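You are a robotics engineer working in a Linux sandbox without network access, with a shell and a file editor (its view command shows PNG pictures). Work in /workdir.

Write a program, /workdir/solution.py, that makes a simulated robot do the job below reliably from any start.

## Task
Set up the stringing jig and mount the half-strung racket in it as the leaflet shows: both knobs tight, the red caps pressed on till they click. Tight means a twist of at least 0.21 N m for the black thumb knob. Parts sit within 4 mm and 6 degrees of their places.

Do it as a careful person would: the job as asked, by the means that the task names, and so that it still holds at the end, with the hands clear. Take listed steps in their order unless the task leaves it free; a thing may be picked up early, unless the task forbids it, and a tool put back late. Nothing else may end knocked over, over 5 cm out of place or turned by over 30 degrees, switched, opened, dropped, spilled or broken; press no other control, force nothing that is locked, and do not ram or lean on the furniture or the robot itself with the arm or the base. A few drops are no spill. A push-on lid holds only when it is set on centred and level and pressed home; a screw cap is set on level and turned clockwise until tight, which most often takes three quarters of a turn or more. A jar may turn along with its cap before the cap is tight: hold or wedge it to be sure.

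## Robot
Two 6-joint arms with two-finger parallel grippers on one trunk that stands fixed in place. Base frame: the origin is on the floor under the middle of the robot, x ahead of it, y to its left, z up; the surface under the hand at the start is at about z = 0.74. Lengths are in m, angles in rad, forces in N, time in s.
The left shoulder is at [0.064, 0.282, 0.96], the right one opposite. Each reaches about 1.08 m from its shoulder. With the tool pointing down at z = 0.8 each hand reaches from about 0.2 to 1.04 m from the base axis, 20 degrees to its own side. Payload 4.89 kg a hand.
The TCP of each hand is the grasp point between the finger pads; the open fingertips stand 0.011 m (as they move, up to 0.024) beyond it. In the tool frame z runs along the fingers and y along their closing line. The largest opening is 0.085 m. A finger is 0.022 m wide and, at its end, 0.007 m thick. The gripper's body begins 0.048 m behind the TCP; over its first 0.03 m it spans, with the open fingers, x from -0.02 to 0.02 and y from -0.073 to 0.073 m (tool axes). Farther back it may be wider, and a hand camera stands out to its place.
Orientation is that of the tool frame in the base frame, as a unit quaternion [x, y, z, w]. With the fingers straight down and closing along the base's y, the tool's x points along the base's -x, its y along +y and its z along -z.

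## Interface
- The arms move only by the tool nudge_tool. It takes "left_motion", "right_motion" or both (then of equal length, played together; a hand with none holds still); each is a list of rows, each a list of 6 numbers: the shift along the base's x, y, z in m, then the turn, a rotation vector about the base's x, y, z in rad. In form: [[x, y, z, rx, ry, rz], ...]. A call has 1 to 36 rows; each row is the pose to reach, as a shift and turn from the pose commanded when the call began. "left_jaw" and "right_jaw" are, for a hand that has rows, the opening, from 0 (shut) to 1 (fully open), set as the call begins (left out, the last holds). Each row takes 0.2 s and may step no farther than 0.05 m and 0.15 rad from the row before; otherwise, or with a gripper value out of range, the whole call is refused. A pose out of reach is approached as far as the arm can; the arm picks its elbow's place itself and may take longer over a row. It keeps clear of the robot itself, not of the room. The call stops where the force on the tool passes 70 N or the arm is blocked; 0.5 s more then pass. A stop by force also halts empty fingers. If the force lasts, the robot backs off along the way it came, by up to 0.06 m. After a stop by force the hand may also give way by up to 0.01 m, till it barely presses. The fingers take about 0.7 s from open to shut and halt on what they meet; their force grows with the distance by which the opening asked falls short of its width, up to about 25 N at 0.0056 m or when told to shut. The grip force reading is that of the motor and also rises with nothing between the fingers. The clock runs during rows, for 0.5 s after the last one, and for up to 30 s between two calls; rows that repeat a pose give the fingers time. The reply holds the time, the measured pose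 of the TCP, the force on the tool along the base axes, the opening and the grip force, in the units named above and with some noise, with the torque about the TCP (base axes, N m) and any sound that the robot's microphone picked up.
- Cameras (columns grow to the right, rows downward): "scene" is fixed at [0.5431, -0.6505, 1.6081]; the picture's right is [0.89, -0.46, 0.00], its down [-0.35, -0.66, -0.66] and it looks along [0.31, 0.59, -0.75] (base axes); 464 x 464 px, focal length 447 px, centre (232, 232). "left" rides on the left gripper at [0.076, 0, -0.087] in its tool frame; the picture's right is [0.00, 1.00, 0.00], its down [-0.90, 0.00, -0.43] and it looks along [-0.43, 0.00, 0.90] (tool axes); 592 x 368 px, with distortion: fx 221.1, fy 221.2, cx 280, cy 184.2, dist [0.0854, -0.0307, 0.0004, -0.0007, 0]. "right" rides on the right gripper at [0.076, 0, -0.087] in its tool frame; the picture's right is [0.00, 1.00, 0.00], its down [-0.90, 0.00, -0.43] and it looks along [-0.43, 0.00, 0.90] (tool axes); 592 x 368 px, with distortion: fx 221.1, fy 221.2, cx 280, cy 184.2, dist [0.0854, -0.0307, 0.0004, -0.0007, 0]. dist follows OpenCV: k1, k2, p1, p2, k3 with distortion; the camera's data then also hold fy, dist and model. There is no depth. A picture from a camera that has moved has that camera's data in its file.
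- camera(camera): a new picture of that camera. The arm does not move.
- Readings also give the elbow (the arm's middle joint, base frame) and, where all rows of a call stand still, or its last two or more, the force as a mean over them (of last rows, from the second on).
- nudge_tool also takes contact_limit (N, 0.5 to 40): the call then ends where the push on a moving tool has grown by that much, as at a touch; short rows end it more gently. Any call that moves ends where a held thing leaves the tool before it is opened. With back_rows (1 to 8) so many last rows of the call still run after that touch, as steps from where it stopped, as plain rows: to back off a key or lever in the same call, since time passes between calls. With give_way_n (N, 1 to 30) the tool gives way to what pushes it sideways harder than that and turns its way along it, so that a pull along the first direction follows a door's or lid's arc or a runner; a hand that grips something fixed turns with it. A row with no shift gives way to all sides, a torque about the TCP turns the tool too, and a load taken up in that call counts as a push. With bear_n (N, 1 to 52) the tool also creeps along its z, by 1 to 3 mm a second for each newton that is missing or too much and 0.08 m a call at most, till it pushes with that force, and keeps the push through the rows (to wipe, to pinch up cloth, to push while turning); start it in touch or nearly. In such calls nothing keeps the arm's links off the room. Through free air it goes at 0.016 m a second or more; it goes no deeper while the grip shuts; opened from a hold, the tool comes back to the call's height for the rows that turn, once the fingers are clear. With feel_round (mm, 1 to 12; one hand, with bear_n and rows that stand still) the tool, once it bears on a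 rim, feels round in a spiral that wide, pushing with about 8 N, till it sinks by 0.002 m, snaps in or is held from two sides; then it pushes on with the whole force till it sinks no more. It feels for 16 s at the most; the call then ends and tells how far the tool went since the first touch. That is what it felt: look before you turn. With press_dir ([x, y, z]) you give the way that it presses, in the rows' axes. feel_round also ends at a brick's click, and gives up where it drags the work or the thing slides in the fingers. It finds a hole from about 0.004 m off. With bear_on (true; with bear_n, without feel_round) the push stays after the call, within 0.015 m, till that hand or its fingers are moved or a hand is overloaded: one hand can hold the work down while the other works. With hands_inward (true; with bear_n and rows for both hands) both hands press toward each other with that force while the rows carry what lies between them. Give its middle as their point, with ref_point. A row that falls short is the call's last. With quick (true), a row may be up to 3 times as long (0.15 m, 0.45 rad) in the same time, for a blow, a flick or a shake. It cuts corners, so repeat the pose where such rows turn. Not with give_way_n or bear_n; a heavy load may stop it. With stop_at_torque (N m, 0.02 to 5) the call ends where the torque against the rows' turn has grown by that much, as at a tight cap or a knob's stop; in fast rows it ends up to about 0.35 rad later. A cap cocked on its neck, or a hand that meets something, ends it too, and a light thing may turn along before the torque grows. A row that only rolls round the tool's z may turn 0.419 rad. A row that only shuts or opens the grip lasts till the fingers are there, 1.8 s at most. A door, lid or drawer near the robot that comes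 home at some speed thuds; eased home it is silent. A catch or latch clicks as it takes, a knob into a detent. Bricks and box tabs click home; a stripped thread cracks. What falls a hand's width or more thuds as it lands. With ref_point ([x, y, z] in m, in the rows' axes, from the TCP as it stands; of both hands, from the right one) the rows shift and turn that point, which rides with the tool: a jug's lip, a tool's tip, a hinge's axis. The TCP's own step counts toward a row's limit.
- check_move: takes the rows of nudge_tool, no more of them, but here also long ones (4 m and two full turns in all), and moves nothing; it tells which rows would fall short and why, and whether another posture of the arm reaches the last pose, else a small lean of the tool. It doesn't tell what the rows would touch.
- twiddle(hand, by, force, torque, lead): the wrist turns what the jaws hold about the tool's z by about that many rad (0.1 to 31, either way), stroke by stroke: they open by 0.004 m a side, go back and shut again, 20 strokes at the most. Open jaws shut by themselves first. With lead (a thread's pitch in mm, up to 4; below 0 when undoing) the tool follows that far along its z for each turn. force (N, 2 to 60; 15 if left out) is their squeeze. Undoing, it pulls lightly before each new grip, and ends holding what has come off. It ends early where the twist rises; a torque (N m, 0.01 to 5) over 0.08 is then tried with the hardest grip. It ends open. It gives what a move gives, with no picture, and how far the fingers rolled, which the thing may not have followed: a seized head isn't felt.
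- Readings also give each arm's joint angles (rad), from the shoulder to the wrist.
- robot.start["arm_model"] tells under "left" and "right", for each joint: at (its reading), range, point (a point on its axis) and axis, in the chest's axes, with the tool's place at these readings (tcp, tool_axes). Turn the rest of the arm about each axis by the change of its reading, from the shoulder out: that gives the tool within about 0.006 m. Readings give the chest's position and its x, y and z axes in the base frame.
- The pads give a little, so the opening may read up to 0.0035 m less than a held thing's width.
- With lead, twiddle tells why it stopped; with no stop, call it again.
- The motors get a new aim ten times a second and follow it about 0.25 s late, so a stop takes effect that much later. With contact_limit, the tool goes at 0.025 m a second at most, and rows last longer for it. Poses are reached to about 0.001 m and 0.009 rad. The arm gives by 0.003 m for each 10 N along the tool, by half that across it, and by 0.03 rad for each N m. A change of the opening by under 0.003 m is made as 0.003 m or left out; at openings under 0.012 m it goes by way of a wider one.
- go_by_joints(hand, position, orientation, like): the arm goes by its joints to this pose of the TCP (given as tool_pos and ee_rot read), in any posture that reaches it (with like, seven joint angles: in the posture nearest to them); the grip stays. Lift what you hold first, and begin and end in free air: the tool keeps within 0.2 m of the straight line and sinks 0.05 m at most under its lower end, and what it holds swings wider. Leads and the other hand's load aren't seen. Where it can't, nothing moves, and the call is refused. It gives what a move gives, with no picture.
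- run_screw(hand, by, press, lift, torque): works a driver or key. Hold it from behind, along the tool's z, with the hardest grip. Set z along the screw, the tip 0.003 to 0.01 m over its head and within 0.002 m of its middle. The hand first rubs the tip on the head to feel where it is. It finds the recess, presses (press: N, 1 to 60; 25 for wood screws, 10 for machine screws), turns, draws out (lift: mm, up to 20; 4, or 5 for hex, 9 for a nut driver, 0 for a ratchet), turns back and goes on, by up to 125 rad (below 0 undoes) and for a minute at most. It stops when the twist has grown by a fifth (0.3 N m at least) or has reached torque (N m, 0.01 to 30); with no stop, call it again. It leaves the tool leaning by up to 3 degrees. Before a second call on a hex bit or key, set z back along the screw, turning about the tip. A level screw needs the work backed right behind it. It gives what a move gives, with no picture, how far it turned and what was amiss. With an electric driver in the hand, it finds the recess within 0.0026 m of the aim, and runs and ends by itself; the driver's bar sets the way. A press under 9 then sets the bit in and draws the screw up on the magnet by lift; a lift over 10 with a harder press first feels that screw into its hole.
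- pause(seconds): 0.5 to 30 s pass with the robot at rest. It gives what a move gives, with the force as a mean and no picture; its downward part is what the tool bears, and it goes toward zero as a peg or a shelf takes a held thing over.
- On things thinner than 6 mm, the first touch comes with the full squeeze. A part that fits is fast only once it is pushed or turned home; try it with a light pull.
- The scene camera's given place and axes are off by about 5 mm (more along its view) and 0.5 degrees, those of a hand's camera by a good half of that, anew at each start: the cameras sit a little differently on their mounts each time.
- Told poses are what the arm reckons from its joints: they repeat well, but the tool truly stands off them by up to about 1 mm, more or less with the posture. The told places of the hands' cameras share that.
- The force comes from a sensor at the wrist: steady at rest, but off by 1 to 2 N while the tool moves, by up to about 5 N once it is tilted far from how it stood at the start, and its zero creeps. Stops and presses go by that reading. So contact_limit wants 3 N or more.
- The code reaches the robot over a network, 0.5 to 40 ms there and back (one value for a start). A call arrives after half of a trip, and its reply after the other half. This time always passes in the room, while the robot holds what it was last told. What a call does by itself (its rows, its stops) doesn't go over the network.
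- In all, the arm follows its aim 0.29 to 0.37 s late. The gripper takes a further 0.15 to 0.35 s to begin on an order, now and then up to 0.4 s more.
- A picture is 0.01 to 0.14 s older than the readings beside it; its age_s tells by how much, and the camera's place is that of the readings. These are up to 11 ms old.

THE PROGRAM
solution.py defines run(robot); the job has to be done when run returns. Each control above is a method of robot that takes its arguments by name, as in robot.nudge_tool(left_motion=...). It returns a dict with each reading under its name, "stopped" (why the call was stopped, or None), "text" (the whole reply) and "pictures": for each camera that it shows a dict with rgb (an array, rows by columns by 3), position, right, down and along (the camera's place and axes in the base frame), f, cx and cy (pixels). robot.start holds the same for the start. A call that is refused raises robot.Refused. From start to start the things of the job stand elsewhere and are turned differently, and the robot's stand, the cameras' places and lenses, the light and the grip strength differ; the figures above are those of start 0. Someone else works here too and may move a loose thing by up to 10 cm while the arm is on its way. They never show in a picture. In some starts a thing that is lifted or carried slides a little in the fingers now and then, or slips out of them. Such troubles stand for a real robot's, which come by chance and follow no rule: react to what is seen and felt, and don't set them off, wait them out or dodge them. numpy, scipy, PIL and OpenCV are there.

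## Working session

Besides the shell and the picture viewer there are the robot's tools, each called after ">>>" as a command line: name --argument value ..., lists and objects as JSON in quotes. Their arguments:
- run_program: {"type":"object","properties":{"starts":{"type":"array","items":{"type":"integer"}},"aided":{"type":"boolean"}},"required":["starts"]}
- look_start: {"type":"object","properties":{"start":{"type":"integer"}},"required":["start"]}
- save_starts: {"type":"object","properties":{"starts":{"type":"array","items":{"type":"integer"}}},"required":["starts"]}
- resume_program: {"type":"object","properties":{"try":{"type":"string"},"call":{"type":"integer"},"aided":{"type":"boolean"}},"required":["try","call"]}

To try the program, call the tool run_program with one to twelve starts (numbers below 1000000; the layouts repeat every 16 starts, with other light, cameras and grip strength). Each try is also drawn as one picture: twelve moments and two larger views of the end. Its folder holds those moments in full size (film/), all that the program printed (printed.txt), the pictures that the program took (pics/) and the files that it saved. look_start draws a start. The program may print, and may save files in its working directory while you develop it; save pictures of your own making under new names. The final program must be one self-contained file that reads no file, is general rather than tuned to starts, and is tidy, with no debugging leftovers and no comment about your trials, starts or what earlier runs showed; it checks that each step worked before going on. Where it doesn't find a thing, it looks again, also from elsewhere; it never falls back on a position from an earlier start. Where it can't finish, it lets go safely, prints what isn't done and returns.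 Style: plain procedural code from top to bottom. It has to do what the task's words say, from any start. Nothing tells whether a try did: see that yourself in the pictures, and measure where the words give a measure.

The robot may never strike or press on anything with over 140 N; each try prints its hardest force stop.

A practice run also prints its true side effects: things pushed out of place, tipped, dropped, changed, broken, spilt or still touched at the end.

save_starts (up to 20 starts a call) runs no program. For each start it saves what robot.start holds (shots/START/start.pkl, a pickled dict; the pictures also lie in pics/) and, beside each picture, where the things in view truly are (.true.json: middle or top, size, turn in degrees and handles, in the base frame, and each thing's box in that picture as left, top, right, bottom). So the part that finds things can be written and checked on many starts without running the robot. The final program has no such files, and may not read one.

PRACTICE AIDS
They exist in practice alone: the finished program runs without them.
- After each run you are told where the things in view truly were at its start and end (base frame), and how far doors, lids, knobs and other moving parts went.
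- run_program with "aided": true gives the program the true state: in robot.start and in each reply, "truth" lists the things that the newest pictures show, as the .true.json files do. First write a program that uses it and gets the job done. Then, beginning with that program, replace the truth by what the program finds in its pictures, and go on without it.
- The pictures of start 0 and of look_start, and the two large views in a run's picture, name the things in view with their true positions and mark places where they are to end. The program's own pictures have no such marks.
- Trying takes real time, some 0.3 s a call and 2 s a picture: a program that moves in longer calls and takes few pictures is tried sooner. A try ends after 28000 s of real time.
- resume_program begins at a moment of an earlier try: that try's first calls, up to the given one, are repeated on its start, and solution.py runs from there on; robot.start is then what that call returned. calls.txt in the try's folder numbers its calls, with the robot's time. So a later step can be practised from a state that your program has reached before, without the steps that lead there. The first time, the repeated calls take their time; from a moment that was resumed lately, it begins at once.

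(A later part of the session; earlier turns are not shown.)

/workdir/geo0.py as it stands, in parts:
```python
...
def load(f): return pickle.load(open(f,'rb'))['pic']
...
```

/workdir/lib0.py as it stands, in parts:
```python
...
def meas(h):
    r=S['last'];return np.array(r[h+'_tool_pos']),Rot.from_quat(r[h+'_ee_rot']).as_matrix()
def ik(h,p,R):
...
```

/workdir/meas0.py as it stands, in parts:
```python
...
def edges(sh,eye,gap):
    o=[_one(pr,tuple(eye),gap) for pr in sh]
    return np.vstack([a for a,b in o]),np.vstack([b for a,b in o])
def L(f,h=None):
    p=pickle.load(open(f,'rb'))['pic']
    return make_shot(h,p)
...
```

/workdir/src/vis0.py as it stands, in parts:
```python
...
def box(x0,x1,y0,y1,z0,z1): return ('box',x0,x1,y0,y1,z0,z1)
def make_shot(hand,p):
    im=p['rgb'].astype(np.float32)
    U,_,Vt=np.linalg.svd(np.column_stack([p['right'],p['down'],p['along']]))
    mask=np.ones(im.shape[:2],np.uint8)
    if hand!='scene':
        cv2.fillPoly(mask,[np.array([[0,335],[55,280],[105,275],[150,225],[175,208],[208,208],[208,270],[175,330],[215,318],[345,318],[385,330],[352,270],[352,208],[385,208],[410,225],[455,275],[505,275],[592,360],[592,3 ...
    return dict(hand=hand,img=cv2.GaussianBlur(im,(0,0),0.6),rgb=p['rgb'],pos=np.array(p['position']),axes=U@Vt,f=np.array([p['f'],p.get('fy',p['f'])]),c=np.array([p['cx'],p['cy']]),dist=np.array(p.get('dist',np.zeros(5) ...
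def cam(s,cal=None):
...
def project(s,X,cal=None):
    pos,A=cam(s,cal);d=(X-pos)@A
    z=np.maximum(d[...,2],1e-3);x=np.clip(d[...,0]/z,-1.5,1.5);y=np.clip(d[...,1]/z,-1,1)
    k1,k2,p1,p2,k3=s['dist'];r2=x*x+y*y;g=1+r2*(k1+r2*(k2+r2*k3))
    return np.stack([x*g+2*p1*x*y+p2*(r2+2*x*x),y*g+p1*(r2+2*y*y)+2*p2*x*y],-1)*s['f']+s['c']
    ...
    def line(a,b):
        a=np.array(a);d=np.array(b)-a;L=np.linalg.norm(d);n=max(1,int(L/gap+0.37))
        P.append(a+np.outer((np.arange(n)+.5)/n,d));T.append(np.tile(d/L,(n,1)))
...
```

View /workdir/v/a.png

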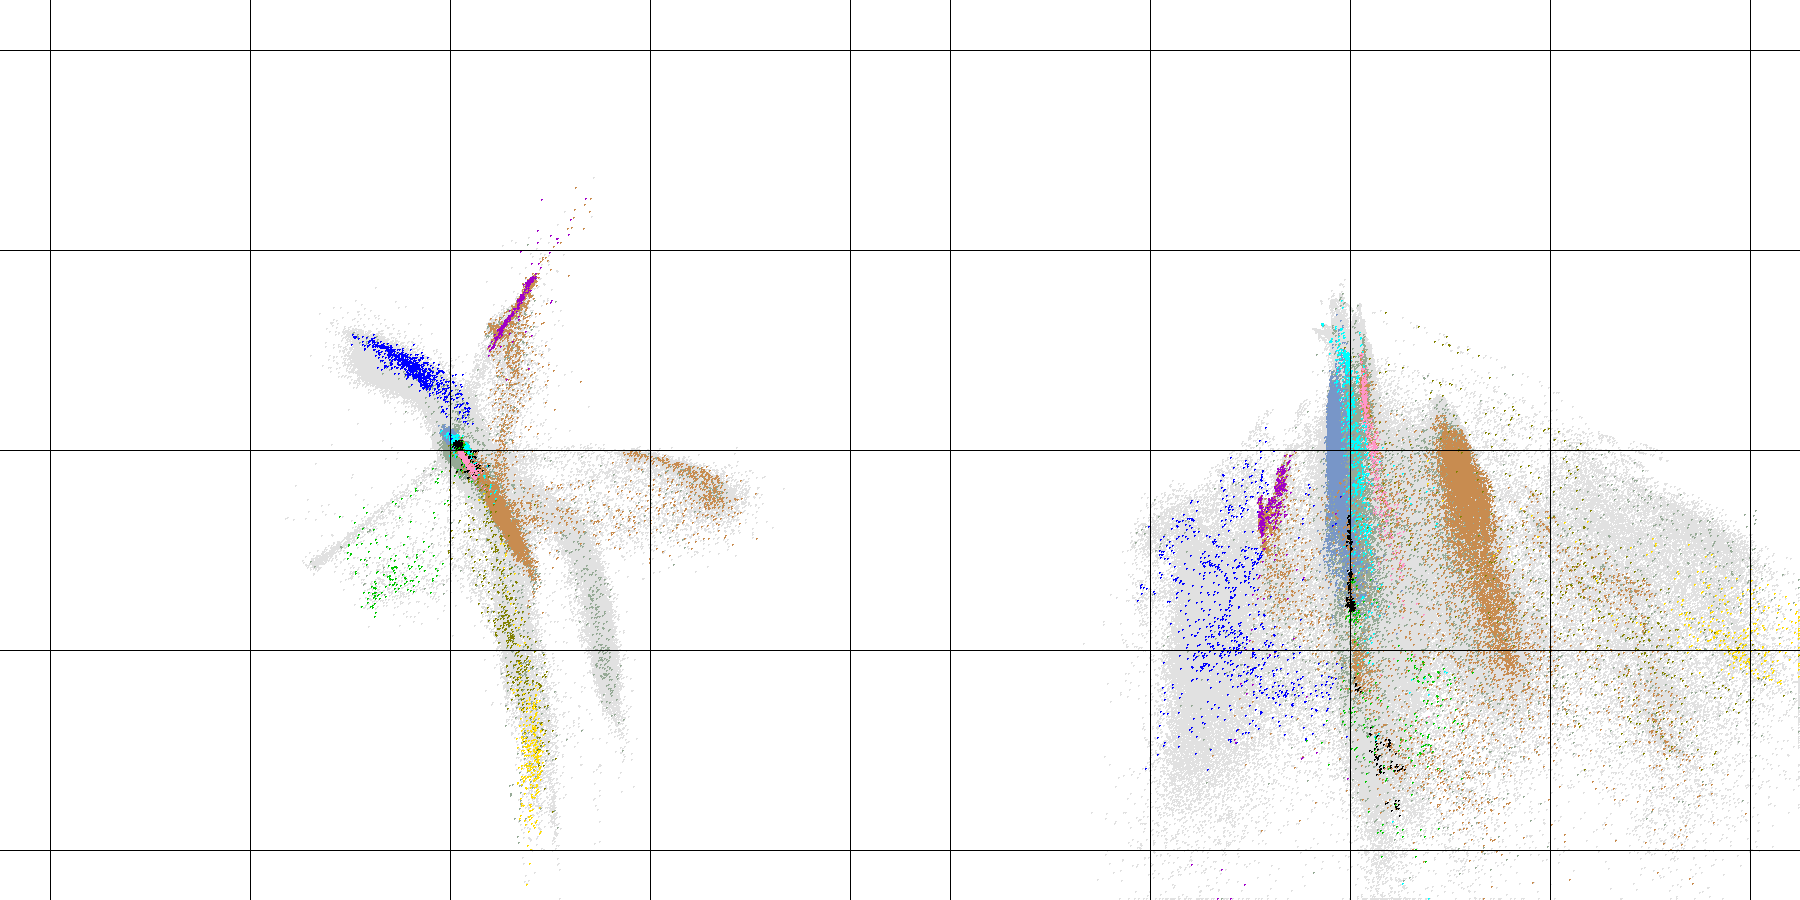

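```bash
cd /workdir && cat > g1.py <<'EOF'
from meas0 import *
def tipz(w): return np.sqrt(0.0575**2-(w/2-0.0057)**2)-0.0328
def boxes(w):
    t=tipz(w);a=w/2
    half=[(-.011,.011,a,a+.0075,t-.0375,t),(-.011,.011,a+.007,a+.0145,t-.045,t-.016),(-.0195,.0195,a+.002,a+.033,t-.062,t-.036),(-.02,.02,0,min(.073,a+.045),-.095,-.048)]
    B=half+[(x0,x1,-y1,-y0,z0,z1) for x0,x1,y0,y1,z0,z1 in half]
    return B+[(-.038,.038,-.043,.043,-.15,-.07),(.055,.1,-.02,.02,-.125,-.075),(-.065,-.03,-.025,.025,-.14,-.075),(-.045,.045,-.045,.045,-.3,-.15)]
out=[]
for f,h,o,n in [('runs/006_start9/r%d.pkl'%k,'right','left',99) for k in(36,37,38)]+[('runs/007_start16/r02.pkl','right','right',8)]:
    d=pickle.load(open(f,'rb'));s=L(f,h);r=d['r']
    p=np.array(r[o+'_tool_pos']);R=Rotation.from_quat(r[o+'_ee_rot']).as_matrix()
    print(r[o+'_width'],r[h+'_width'])
    im=cv2.resize((255*(s['rgb'][:,:,::-1]/255.)**0.5).astype(np.uint8),None,fx=2,fy=2,interpolation=cv2.INTER_CUBIC)
    for b in boxes(r[o+'_width'])[:n]:
        P,T=edges([box(*b)],(0,0,0),0.001)
        for u,v in project(s,P@R.T+p): cv2.circle(im,(int(2*u+1),int(2*v+1)),0,(0,255,0))
    out.append(im)
cv2.imwrite('v/a.png',np.vstack([np.hstack(out[:2]),np.hstack(out[2:])]))
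import glob
for f in sorted(glob.glob('runs/00[56]*/*.pkl')):
    r=pickle.load(open(f,'rb'))['r']
    if min(r['left_width'],r['right_width'])<0.08: print(f,r['left_width'],r['right_width'])
EOF
python g1.py
```

```text
0.0851 0.0851
0.0851 0.0851
0.026 0.0851
0.0852 0.0852
runs/006_start9/l33.pkl 0.0423 0.0851
runs/006_start9/l34.pkl 0.0212 0.0851
runs/006_start9/l35.pkl 0.0 0.0851
runs/006_start9/r38.pkl 0.026 0.0851
runs/006_start9/sc.pkl 0.026 0.0851
```

View /workdir/v/a.png

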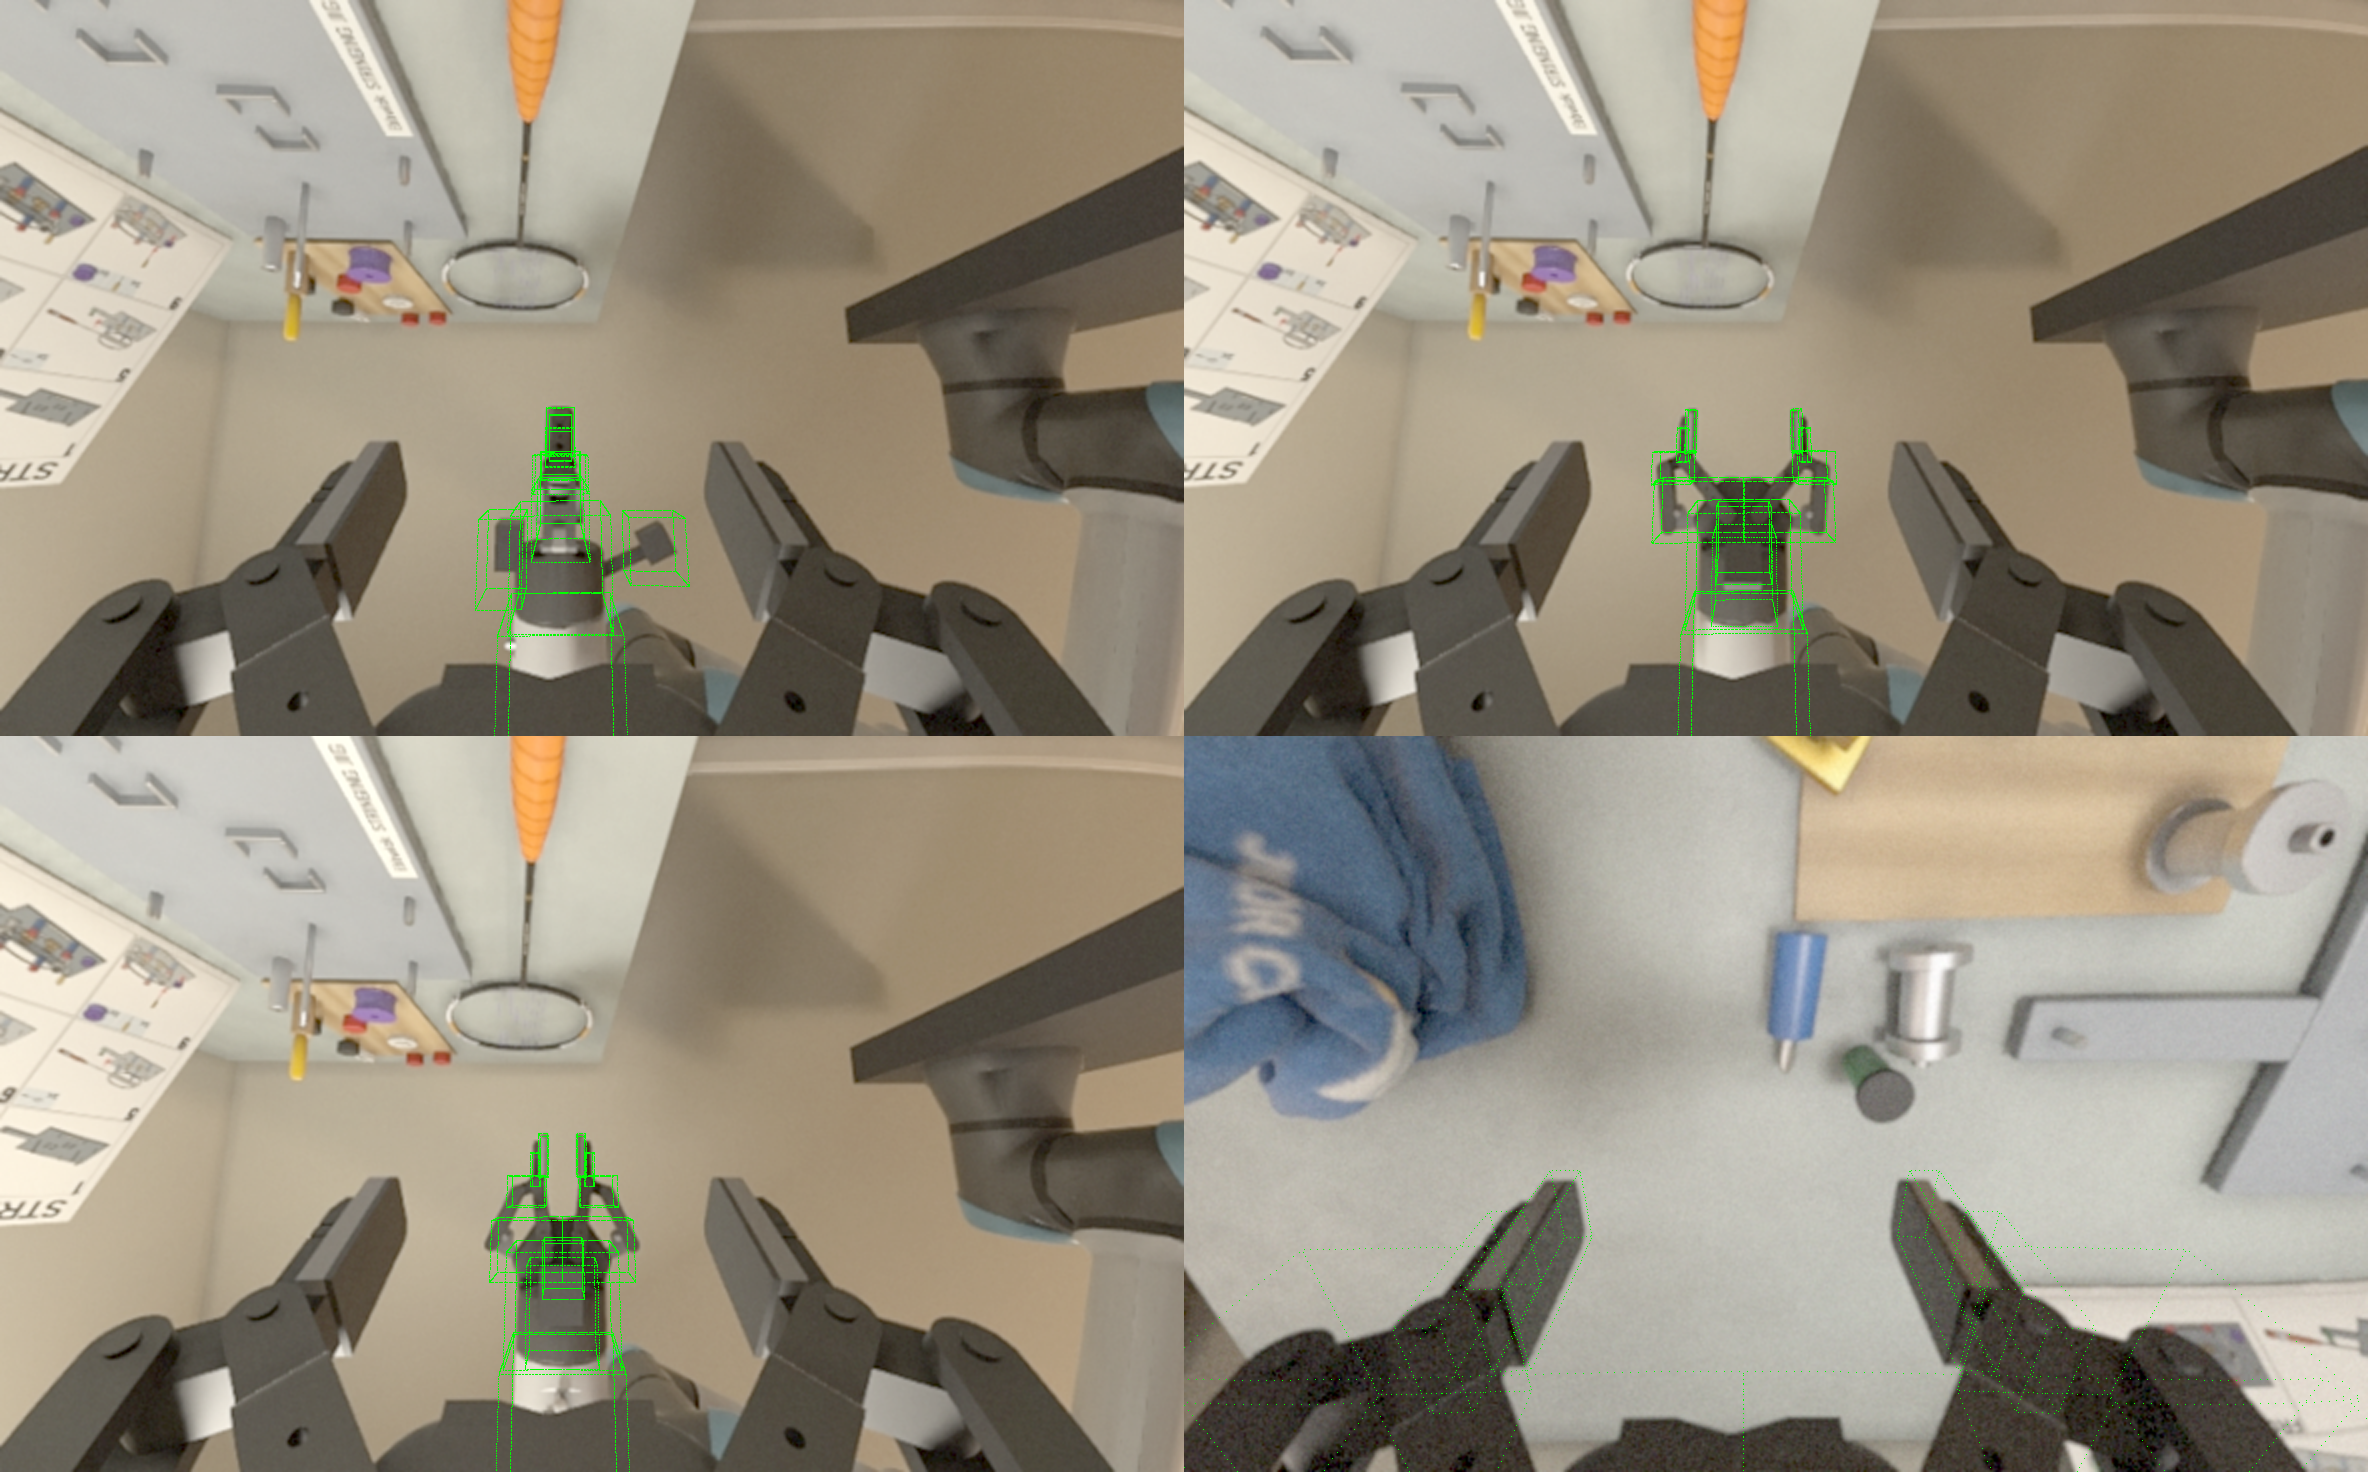

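```bash
cd /workdir && cat > src/a_model.py <<'EOF'
"""Set up the stringing jig and mount the racket in it, in the order of the leaflet.

Every thing is a dict with a kind, a position (the middle of its foot) and a rotation. Things are
found by fitting the edges of their shapes to the pictures of the hand cameras. Each grip is
planned against these shapes, and each step is checked by touch and by a new picture.
"""
import cv2
import numpy as np
from scipy import ndimage
from scipy.spatial.transform import Rotation

# ---------------------------------------------------------------- shapes

TABLE = 0.74
BOARD = 0.008
PLATE = 0.016
UP = np.array([0.0, 0.0, 1.0])
LEVEL = np.eye(3)


def turn(vector):
    return Rotation.from_rotvec(vector).as_matrix()


def yaw(degrees):
    return turn([0, 0, np.radians(degrees)])


def pitch(degrees):
    return turn([0, np.radians(degrees), 0])


def unit(vector):
    return vector / np.linalg.norm(vector, axis=-1, keepdims=True)


def angle_between(a, b):
    return np.degrees(np.arccos(np.clip(unit(a) @ unit(b), -1, 1)))


def cylinder(colour, radius, z0, z1, x=0.0, y=0.0):
    return True, colour, (x - radius, y - radius, z0), (x + radius, y + radius, z1)


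def block(colour, xs, ys, zs):
    return False, colour, (min(xs), min(ys), min(zs)), (max(xs), max(ys), max(zs))


def hole(radius, z, x=0.0, y=0.0):
    return cylinder("hole", radius, z - 0.0003, z + 0.0003, x, y)


def spaced(a, b, gap):
    """Points about gap apart between a and b, and the vectors from one to the next."""
    a, b = np.array(a, float), np.array(b, float)
    count = max(1, round(np.linalg.norm(b - a) / gap))
    return a + np.outer((np.arange(count) + 0.5) / count, b - a), np.tile((b - a) / count, (count, 1))


def ring(middle, radius, gap):
    count = max(8, round(2 * np.pi * radius / gap))
    angles = np.arange(count) * 2 * np.pi / count
    spokes = radius * np.column_stack([np.cos(angles), np.sin(angles), 0 * angles])
    return middle + spokes, np.cross(UP, spokes) * 2 * np.pi / count


def make_shape(solids, gap=0.0025):
    """Upright cylinders and blocks, with their edges and with the corners of each."""
    lines, corners = [], []
    for is_round, colour, low, high in solids:
        if is_round:
            ends = [np.array([(low[0] + high[0]) / 2, (low[1] + high[1]) / 2, z]) for z in (low[2], high[2])]
            rims = [ring(end, (high[0] - low[0]) / 2, gap) for end in ends]
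            lines += rims
            corners.append(np.vstack([rim[0] for rim in rims]))
        else:
            points = np.array([(x, y, z) for x, _, _ in (low, high) for _, y, _ in (low, high)
                               for _, _, z in (low, high)])
            lines += [spaced(points[i], points[i + k], gap) for i in range(8) for k in (1, 2, 4) if not i & k]
            corners.append(points)
    low, high = (np.array([solid[k] for solid in solids]) for k in (2, 3))
    return dict(round=np.array([solid[0] for solid in solids]), colours=np.array([solid[1] for solid in solids]),
                low=low, high=high, corners=corners, gap=gap, middle=(low.min(0) + high.max(0)) / 2,
                radius=np.linalg.norm(high.max(0) - low.min(0)) / 2,
                points=np.vstack([line[0] for line in lines]), steps=np.vstack([line[1] for line in lines]))


RODS = [(0.0, -0.111), (0.0, 0.111)]
SIDE_PINS = [(0.0921, 0.075), (0.0921, -0.0713), (-0.0921, 0.075), (-0.0921, -0.0713)]
BRACKETS = [(-0.022, 0.035), (0.022, -0.035)]
REST_PIN = (0.0, -0.285)
SPOOL_PIN = (-0.062, 0.172)
AWL_HOLDER = (0.062, 0.172)


def jig_solids():
    solids = [block("any", (-0.1115, 0.1115), (-0.149, 0.2085), (0, PLATE)),
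              block("any", (-0.0177, 0.0177), (-0.3024, -0.149), (0, PLATE)),
              block("any", (-0.107, -0.0886), (-0.05, 0.05), (PLATE - 0.001, PLATE + 0.0001)),
              cylinder("any", 0.0036, PLATE, 0.048, *SPOOL_PIN),
              cylinder("any", 0.0078, PLATE, 0.066, *AWL_HOLDER), hole(0.0025, 0.066, *AWL_HOLDER)]
    solids += [cylinder("any", 0.0027, PLATE, 0.105, *rod) for rod in RODS]
    solids += [cylinder("any", 0.0036, PLATE, 0.036, *pin) for pin in SIDE_PINS + [REST_PIN]]
    for x, y in BRACKETS:
        for end in (-1, 1):
            solids.append(block("any", (x - 0.0165, x + 0.0165), (y + end * 0.0225, y + end * 0.0255), (PLATE, 0.022)))
            solids += [block("any", (x + side * 0.0135, x + side * 0.0165), (y + end * 0.0082, y + end * 0.0225),
                             (PLATE, 0.022)) for side in (-1, 1)]
    return solids


def racket_shape():
    """The racket has its z along the shaft, from the middle of the head, and its x across the strings."""
    angles = np.linspace(0, 2 * np.pi, 160, endpoint=False)
    frame = np.column_stack([0 * angles, 0.0965 * np.cos(angles), 0.125 * np.sin(angles)])
    shape = make_shape([cylinder("orange", 0.014, -0.5415, -0.36), cylinder("any", 0.0036, -0.33, -0.13)], 0.004)
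    whole = make_shape([cylinder("orange", 0.014, -0.5415, -0.36), cylinder("any", 0.0036, -0.36, -0.13)]
                       + [block("any", *zip(point - 0.003, point + 0.003)) for point in frame[::2]])
    return dict(whole, points=shape["points"], steps=shape["steps"], frame=frame, gap=0.004)


SHAPES = {
    "jig": make_shape(jig_solids(), 0.004),
    "racket": racket_shape(),
    "end post": make_shape([cylinder("metal", 0.0198, 0, 0.008), cylinder("metal", 0.0128, 0.008, 0.045),
                            cylinder("metal", 0.0198, 0.045, 0.055), cylinder("metal", 0.0053, 0.055, 0.065),
                            hole(0.0033, 0), hole(0.0033, 0.065)]),
    "side post": make_shape([cylinder("blue", 0.0138, 0, 0.055), cylinder("metal", 0.0047, 0.055, 0.0755),
                             cylinder("metal", 0.003, 0.0755, 0.079), hole(0.0045, 0)]),
    "shaft rest": make_shape([cylinder("green", 0.0118, 0, 0.05), cylinder("black", 0.0148, 0.05, 0.056),
                              hole(0.0045, 0)]),
    "clamp": make_shape([block("brass", (-0.0128, 0.0128), (-0.0218, 0.0218), (0, 0.012)),
                         cylinder("brass", 0.0048, 0.012, 0.03),
                         block("brass", (-0.0068, 0.0068), (-0.0148, 0.0148), (0.03, 0.054)),
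                         block("any", (-0.002, 0.002), (-0.0138, 0.0138), (0.054, 0.058))]),
    "disc": make_shape([cylinder("white", 0.0208, 0, 0.009), cylinder("white", 0.0105, 0.009, 0.012),
                        hole(0.003, 0), hole(0.003, 0.012)]),
    "knob": make_shape([cylinder("black", 0.0158, 0, 0.024), hole(0.003, 0)]),
    "cap": make_shape([cylinder("red", 0.0148, 0, 0.018), hole(0.005, 0)]),
    "awl": make_shape([cylinder("any", 0.0015, 0, 0.05), cylinder("yellow", 0.0073, 0.05, 0.096)]),
    "awl stand": make_shape([cylinder("any", 0.011, 0, 0.05)]),
    "spool": make_shape([cylinder("purple", 0.0238, 0, 0.026), hole(0.0045, 0), hole(0.0045, 0.026)]),
}

# For each kind of loose part: how many there are, and the colour to look for.
PARTS = {"cap": (4, "red"), "spool": (1, "purple"), "awl": (1, "yellow"), "side post": (4, "blue"),
         "shaft rest": (1, "green"), "clamp": (2, "brass"), "disc": (2, "white"), "knob": (2, "black"),
         "end post": (2, "metal")}


def make_thing(kind, pos, rot=LEVEL, shape=None):
    return dict(kind=kind, shape=shape or SHAPES[kind], pos=np.array(pos, float), rot=rot)


def to_base(thing, points):
    return points @ thing["rot"].T + thing["pos"]


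def to_own(thing, points):
    return (points - thing["pos"]) @ thing["rot"]


def middle_of(thing):
    return to_base(thing, thing["shape"]["middle"])


def lowest(thing):
    return to_base(thing, np.vstack(thing["shape"]["corners"]))[:, 2].min()


def lean(thing):
    return angle_between(thing["rot"][:, 2], UP)


def first_hits(shape, eye, rays, shrink=0.0):
    """For rays from the eye: where each first meets the shape (in ray lengths), and which solid that is."""
    low, high = shape["low"] + shrink, shape["high"] - shrink
    rays = np.where(abs(rays) < 1e-9, 1e-9, rays)[:, None]
    a, b = (low - eye) / rays, (high - eye) / rays
    enter, leave = np.minimum(a, b).max(2), np.maximum(a, b).min(2)
    off = eye[:2] - (low + high)[:, :2] / 2
    square = (rays[..., :2] ** 2).sum(2)
    along = -(rays[..., :2] * off).sum(2) / square
    half = np.sqrt(np.maximum(along ** 2 - ((off ** 2).sum(1) - ((high - low)[:, 0] / 2) ** 2) / square, 0))
    enter = np.where(shape["round"], np.maximum(enter, along - half), enter)
    leave = np.where(shape["round"], np.minimum(leave, along + half), leave)
    enter = np.where((leave > enter) & (enter > 0), enter, np.inf)
    return enter.min(1), enter.argmin(1)


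def distances(shape, points):
    """Distance of each point from the shape, below zero inside it."""
    over = abs(points[:, None] - (shape["low"] + shape["high"]) / 2)
    over[:, shape["round"], 0] = np.hypot(over[:, shape["round"], 0], over[:, shape["round"], 1])
    over[:, shape["round"], 1] = -1
    over -= (shape["high"] - shape["low"]) / 2
    return (np.linalg.norm(np.maximum(over, 0), axis=2) + np.minimum(over.max(2), 0)).min(1)


def fingertip(width):
    """How far the fingertips stand beyond the TCP at this opening."""
    return np.sqrt(0.0575 ** 2 - (width / 2 - 0.0057) ** 2) - 0.0328


def finger_solids(width):
    tip, inner = fingertip(width), width / 2
    links = [(0.011, inner, inner + 0.0075, tip - 0.0375, tip),
             (0.011, inner + 0.007, inner + 0.0145, tip - 0.045, tip - 0.016),
             (0.0195, inner + 0.002, inner + 0.033, tip - 0.062, tip - 0.036),
             (0.02, 0, min(0.073, inner + 0.052), -0.095, -0.048)]
    return [block("any", (-x, x), (side * y0, side * y1), (z0, z1)) for x, y0, y1, z0, z1 in links for side in (-1, 1)]


HAND_BODY = [cylinder("any", 0.043, -0.3, -0.07), block("any", (0.04, 0.1), (-0.02, 0.02), (-0.125, -0.075)),
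             block("any", (-0.065, -0.03), (-0.025, 0.025), (-0.14, -0.075))]
EOF
cat > src/b_vision.py <<'EOF'


# ---------------------------------------------------------------- pictures

# Hue range (degrees, of log red/green against log blue/green) and range of saturation.
HUES = {"blue": (88, 150, 0.2, 9), "purple": (45, 85, 0.3, 9), "red": (-28, 15, 0.5, 9),
        "green": (-168, -98, 0.15, 9), "brass": (-92, -63, 0.45, 9), "yellow": (-88, -66, 0.9, 9),
        "orange": (-66, -35, 0.9, 9), "wood": (-65, -35, 0.2, 0.85)}

# How each hand camera really sits on its mount: a shift and a turn, in the camera's axes.
MOUNT = {"left": np.zeros(6), "right": np.zeros(6)}


def ramp(values, start, end):
    return np.clip((values - start) / (end - start), 0, 1)


def make_shot(hand, picture, tool_pos, tool_rot, width):
    """A picture without lens distortion, and the mask of what the fingers leave free."""
    lens = np.array([[picture["f"], 0, picture["cx"]], [0, picture.get("fy", picture["f"]), picture["cy"]], [0, 0, 1]])
    size = picture["rgb"].shape[1::-1]
    maps = cv2.initUndistortRectifyMap(lens, np.array(picture.get("dist", [0] * 5), float), None, lens, size,
                                       cv2.CV_32FC1)
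    image = cv2.remap(picture["rgb"].astype(np.float32), *maps, cv2.INTER_CUBIC, borderMode=cv2.BORDER_REPLICATE)
    axes = Rotation.from_matrix(np.column_stack([picture[key] for key in ("right", "down", "along")])).as_matrix()
    shot = dict(hand=hand, lens=lens, pos=np.array(picture["position"]), axes=axes,
                image=cv2.GaussianBlur(np.maximum(image, 0), (0, 0), 0.5))
    free = (maps[0] > 2) & (maps[0] < size[0] - 3) & (maps[1] > 2) & (maps[1] < size[1] - 3)
    fingers = make_thing("fingers", tool_pos, tool_rot, make_shape(finger_solids(width), 1))
    free &= ~ndimage.binary_dilation(covered(shot, [fingers]), iterations=3)
    free[[0, -1]] = free[:, [0, -1]] = False
    shot["free"] = free
    return shot


def viewpoint(shot):
    mount = MOUNT[shot["hand"]]
    return shot["pos"] + shot["axes"] @ mount[:3], shot["axes"] @ turn(mount[3:])


def to_rays(shot, points):
    eye, axes = viewpoint(shot)
    return (points - eye) @ axes @ shot["lens"].T


def project(shot, points):
    rays = to_rays(shot, points)
    return np.clip(rays[..., :2] / np.maximum(rays[..., 2:], 0.001), -5000, 5000)


def sample(image, pixels):
    flat = pixels.astype(np.float32).reshape(len(pixels), -1, 2)
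    values = cv2.remap(image.astype(np.float32, copy=False), flat[..., 0], flat[..., 1], cv2.INTER_LINEAR)
    return values.reshape(pixels.shape[:-1] + image.shape[2:])


def pixel_index(shot, pixels):
    rows, columns = shot["free"].shape
    return (np.clip(pixels[..., 1] + 0.5, 0, rows - 1).astype(np.int32) * columns
            + np.clip(pixels[..., 0] + 0.5, 0, columns - 1).astype(np.int32))


def in_view(shot, points):
    return shot["free"].ravel()[pixel_index(shot, project(shot, points))]


def covered(shot, things):
    """Mask of the pixels that these things take up."""
    mask = np.zeros(shot["image"].shape[:2], np.uint8)
    for thing in things:
        for corners in thing["shape"]["corners"]:
            pixels = project(shot, to_base(thing, corners))
            cv2.fillConvexPoly(mask, cv2.convexHull(np.round(pixels).astype(np.int32)), 1)
    return mask > 0


def colour_map(shot, name):
    """How well each pixel suits the named colour, from 0 to 1."""
    if "colours" not in shot:
        logs = np.log(cv2.GaussianBlur(shot["image"], (0, 0), 0.6) + 6)
        tint = logs[..., [0, 2]] - logs[..., [1]]
        greyish = shot["free"] & (np.linalg.norm(tint - [0.02, -0.06], axis=2) < 0.25)
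        tint -= np.median(tint[greyish], axis=0) if greyish.any() else 0
        hue, strength = np.degrees(np.arctan2(tint[..., 1], tint[..., 0])), np.linalg.norm(tint, axis=2)
        maps = {key: ramp(hue, first - 3, first + 3) * ramp(hue, last + 3, last - 3)
                * ramp(strength, 0.7 * least, 1.2 * least) * (strength < most)
                for key, (first, last, least, most) in HUES.items()}
        light = logs.mean(2)
        around = ndimage.median_filter(np.where(shot["free"], light, np.median(light[shot["free"]]))[::8, ::8], 13)
        light -= cv2.resize(around, light.shape[::-1])
        maps["black"] = ramp(strength, 0.4, 0.25) * ramp(light, -0.1, -0.3)
        maps["white"] = ramp(strength, 0.3, 0.2) * ramp(light, -0.05, 0.12)
        maps["hole"] = ramp(cv2.medianBlur(logs.mean(2), 5) - cv2.dilate(logs.mean(2), np.ones((13, 13))), -0.1, -0.4)
        maps["metal"] = ramp(strength, 0.65, 0.45) * (1 - maps["blue"]) * (1 - maps["green"])
        shot["colours"] = {key: (255 * value).astype(np.uint8) for key, value in maps.items()}
    return shot["colours"][name] / np.float32(255)


def edge_maps(shot):
    """How strong an edge each pixel is, from 0 to 1, for eight directions of its normal."""
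    if "edges" not in shot:
        image = cv2.GaussianBlur(shot["image"], (0, 0), 0.6)
        down, right = np.gradient(image, axis=(0, 1))
        slopes = np.array([np.linalg.norm(right * np.cos(a) + down * np.sin(a), axis=2)
                           for a in np.arange(8) * np.pi / 8], np.float32)
        slopes = (slopes - np.roll(slopes, 4, axis=0)) / (image.mean(2) + 40)
        shot["edges"] = (255 * np.sqrt(ramp(slopes, 0.012, 0.1))).astype(np.uint8)
    return shot["edges"] / np.float32(255)


def outline(thing, eye):
    """Points on the edges of a thing that can be seen from the eye, and the steps along these edges."""
    shape, eye = thing["shape"], to_own(thing, eye)
    lines = [(shape["points"], shape["steps"])]
    for low, high in zip(shape["low"][shape["round"]], shape["high"][shape["round"]]):
        (x, y, _), radius = (low + high) / 2, (high[0] - low[0]) / 2
        away = np.hypot(eye[0] - x, eye[1] - y)
        if away > radius and high[2] - low[2] > 0.002:
            for angle in np.arctan2(eye[1] - y, eye[0] - x) + np.arccos(radius / away) * np.array([-1, 1]):
                flank = (x + radius * np.cos(angle), y + radius * np.sin(angle))
                lines.append(spaced((*flank, low[2]), (*flank, high[2]), shape["gap"]))
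    points, steps = np.vstack([line[0] for line in lines]), np.vstack([line[1] for line in lines])
    seen = first_hits(shape, eye, points - eye, 0.0002)[0] > 1
    points, steps = points[seen], steps[seen]
    if "frame" in shape:
        along = (np.roll(shape["frame"], -1, 0) - np.roll(shape["frame"], 1, 0)) / 2
        side = unit(np.cross(along, shape["frame"] - eye)) * [0.005, 0.0035, 0.0035]
        points = np.vstack([points, shape["frame"] + side, shape["frame"] - side])
        steps = np.vstack([steps, along, along])
    return to_base(thing, points), steps @ thing["rot"].T


def patches(thing, eye):
    """Points all over the thing as the eye sees it and round about it, with the colour of each ("" off it)."""
    shape, eye = thing["shape"], to_own(thing, eye)
    across = np.linalg.svd([shape["middle"] - eye])[2][1:]
    ticks = np.linspace(-1, 1, 25) * (shape["radius"] + 0.004)
    rays = shape["middle"] - eye + np.stack(np.meshgrid(ticks, ticks), -1).reshape(-1, 2) @ across
    depth, solid = first_hits(shape, eye, rays)
    on = np.isfinite(depth)
    beside = ndimage.binary_dilation(on.reshape(25, 25), iterations=2).ravel()
    points = eye + rays * np.where(on, depth - 0.005, 1)[:, None]
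    return to_base(thing, points[beside]), np.where(on, shape["colours"][solid], "")[beside]


def unhidden(shot, points, others):
    """Which points are in the picture with neither the fingers nor other things before them."""
    eye = viewpoint(shot)[0]
    seen = in_view(shot, points)
    rays = unit(points - eye)
    for other in others:
        close = seen & (np.linalg.norm(np.cross(rays, middle_of(other) - eye), axis=1) < other["shape"]["radius"])
        if close.any():
            seen[close] = first_hits(other["shape"], to_own(other, eye), (points[close] - eye) @ other["rot"],
                                     0.0002)[0] > 0.99
    return seen


def match_edges(thing, shot, others, reach):
    """Pair the thing's edges with the picture's. Gives the points, how each moves its edge (pixels per
    metre), how far the picture's edge lies off (pixels), how clear that is, and the length it stands for."""
    eye, axes = viewpoint(shot)
    points, steps = outline(thing, eye)
    seen = unhidden(shot, points, others)
    points, steps = points[seen], steps[seen]
    if not len(points):
        return points, points, np.zeros(0), np.zeros(0), np.zeros(0)
    pixels = project(shot, points)
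    along = project(shot, points + steps / 2) - project(shot, points - steps / 2) + 1e-9
    length, along = np.linalg.norm(along, axis=1), unit(along)
    normal = along[:, ::-1] * [-1, 1]
    ticks = np.arange(-reach - 1, reach + 1.01, 0.5)
    strips = sample(shot["image"], pixels[:, None, None] + ticks[:, None, None] * normal[:, None, None]
                    + np.array([[-1], [0], [1]]) * along[:, None, None])
    profile = strips.mean(2)
    slope = np.linalg.norm(profile[:, 2:] - profile[:, :-2], axis=2)
    skew = np.linalg.norm(strips[:, 1:-1, 2] - strips[:, 1:-1, 0], axis=2) / 2
    clear = np.maximum((slope - skew) / (profile[:, 1:-1].mean(2) + 40), 0)[:, 1:-1]
    clear *= (slope[:, 1:-1] >= slope[:, :-2]) & (slope[:, 1:-1] > slope[:, 2:])
    rows, best = np.arange(len(points)), np.argmax(np.sqrt(clear) * np.exp(-0.8 * (ticks[2:-2] / reach) ** 2), 1)
    before, peak, after = (slope[rows, best + k] for k in range(3))
    offset = ticks[best + 2] + np.clip(0.25 * (before - after) / np.minimum(before - 2 * peak + after, -1e-6), -1, 1)
    pull = np.column_stack([normal, -(normal * pixels).sum(1)]) @ shot["lens"] @ axes.T / to_rays(shot, points)[:, 2:]
    return points, pull, offset, ramp(clear[rows, best], 0.01, 0.07), np.minimum(length, 4) / 4


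def robust_step(jacobian, offset, weight, stiffness, drift, scale):
    """One least-squares step that gives little heed to edges far off; a spring holds the unknowns back."""
    step = np.zeros(len(drift))
    for _ in range(6):
        heed = weight / (1 + ((offset - jacobian @ step) / scale) ** 2) ** 2
        step = np.linalg.solve(jacobian.T @ (jacobian * heed[:, None]) + stiffness,
                               jacobian.T @ (heed * offset) - stiffness @ drift)
    return step


def fit(thing, shots, others, play, axes=LEVEL, reaches=(4, 3, 2, 1.5, 1.5), pivot=None, focus=None):
    """The thing, moved onto its edges in the pictures. play is how far it may be off: three shifts (m)
    and three turns about the pivot (degrees), along the axes. Edges near a focus count most."""
    thing = dict(thing)
    pivot = thing["shape"]["middle"] if pivot is None else to_own(thing, pivot)
    frame = np.kron(np.eye(2), axes)
    stiffness = frame @ np.diag(np.maximum(np.r_[play[:3], np.radians(play[3:])], 1e-6) ** -2) @ frame.T
    drift = np.zeros(6)
    for reach in reaches:
        centre = to_base(thing, pivot)
        matches = [match_edges(thing, shot, others, reach) for shot in shots]
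        points, pull, offset, clear, length = (np.concatenate(column) for column in zip(*matches))
        weight = clear ** 2 * length
        if focus is not None:
            weight *= 0.1 + 3 * np.exp(-(np.linalg.norm(points - focus, axis=1) / 0.05) ** 2)
        jacobian = np.hstack([pull, np.cross(points - centre, pull)])
        step = robust_step(jacobian, offset, weight, stiffness, drift, reach / 3)
        drift += step
        thing["rot"] = turn(step[3:]) @ thing["rot"]
        thing["pos"] = centre + step[:3] - thing["rot"] @ pivot
    return thing


def likeness(thing, shots, others):
    """How well the pictures bear out the thing at its pose (0 to 1), and how many whole views that rests on."""
    edge_hits, edge_total, views = 0.0, 1e-6, 0.0
    suits = {"on": [], "off": [], "hole": []}
    for shot in shots:
        _, _, offset, clear, length = match_edges(thing, shot, others, 2)
        edge_hits += (clear * length * np.exp(-(offset / 1.1) ** 2)).sum()
        edge_total += length.sum()
        views += len(offset) / len(outline(thing, viewpoint(shot)[0])[0])
        if thing["kind"] in PARTS and len(offset):
            points, colours = patches(thing, viewpoint(shot)[0])
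            seen = unhidden(shot, points, others)
            index, colours = pixel_index(shot, project(shot, points[seen])), colours[seen]
            for name in set(colours) - {"any"}:
                values = colour_map(shot, name or PARTS[thing["kind"]][1]).ravel()[index[colours == name]]
                suits[{"": "off", "hole": "hole"}.get(name, "on")] += list(values)
    score = edge_hits / edge_total
    if thing["kind"] in PARTS:
        score *= np.mean(suits["on"] or [0]) ** 0.7
        if thing["kind"] != "end post":
            score *= 1 - 0.5 * np.mean(suits["off"] or [0])
    return score, views


def scan(guesses, shifts, shots, known, blur=1):
    """Try each guess at each shift. Gives them at their best shifts, the best first. Known things are left out."""
    kind = guesses[0]["kind"]
    scores = np.zeros((len(guesses), len(shifts)))
    for shot in shots:
        eye = viewpoint(shot)[0]
        free = (shot["free"] & ~ndimage.binary_erosion(covered(shot, known))).ravel()
        edges = np.array([cv2.dilate(layer, np.ones((blur, blur))) for layer in edge_maps(shot)]).reshape(8, -1)
        edges = (edges - 0.3) * free
        tints = {name: (colour_map(shot, name).ravel() - 0.5) * free
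                 for name in set(guesses[0]["shape"]["colours"]) - {"any"} if kind in PARTS}
        moves = to_rays(shot, eye + shifts).astype(np.float32)[:, None]

        def index(points):
            rays = to_rays(shot, points).astype(np.float32) + moves
            return pixel_index(shot, rays[..., :2] / np.maximum(rays[..., 2:], 0.001))

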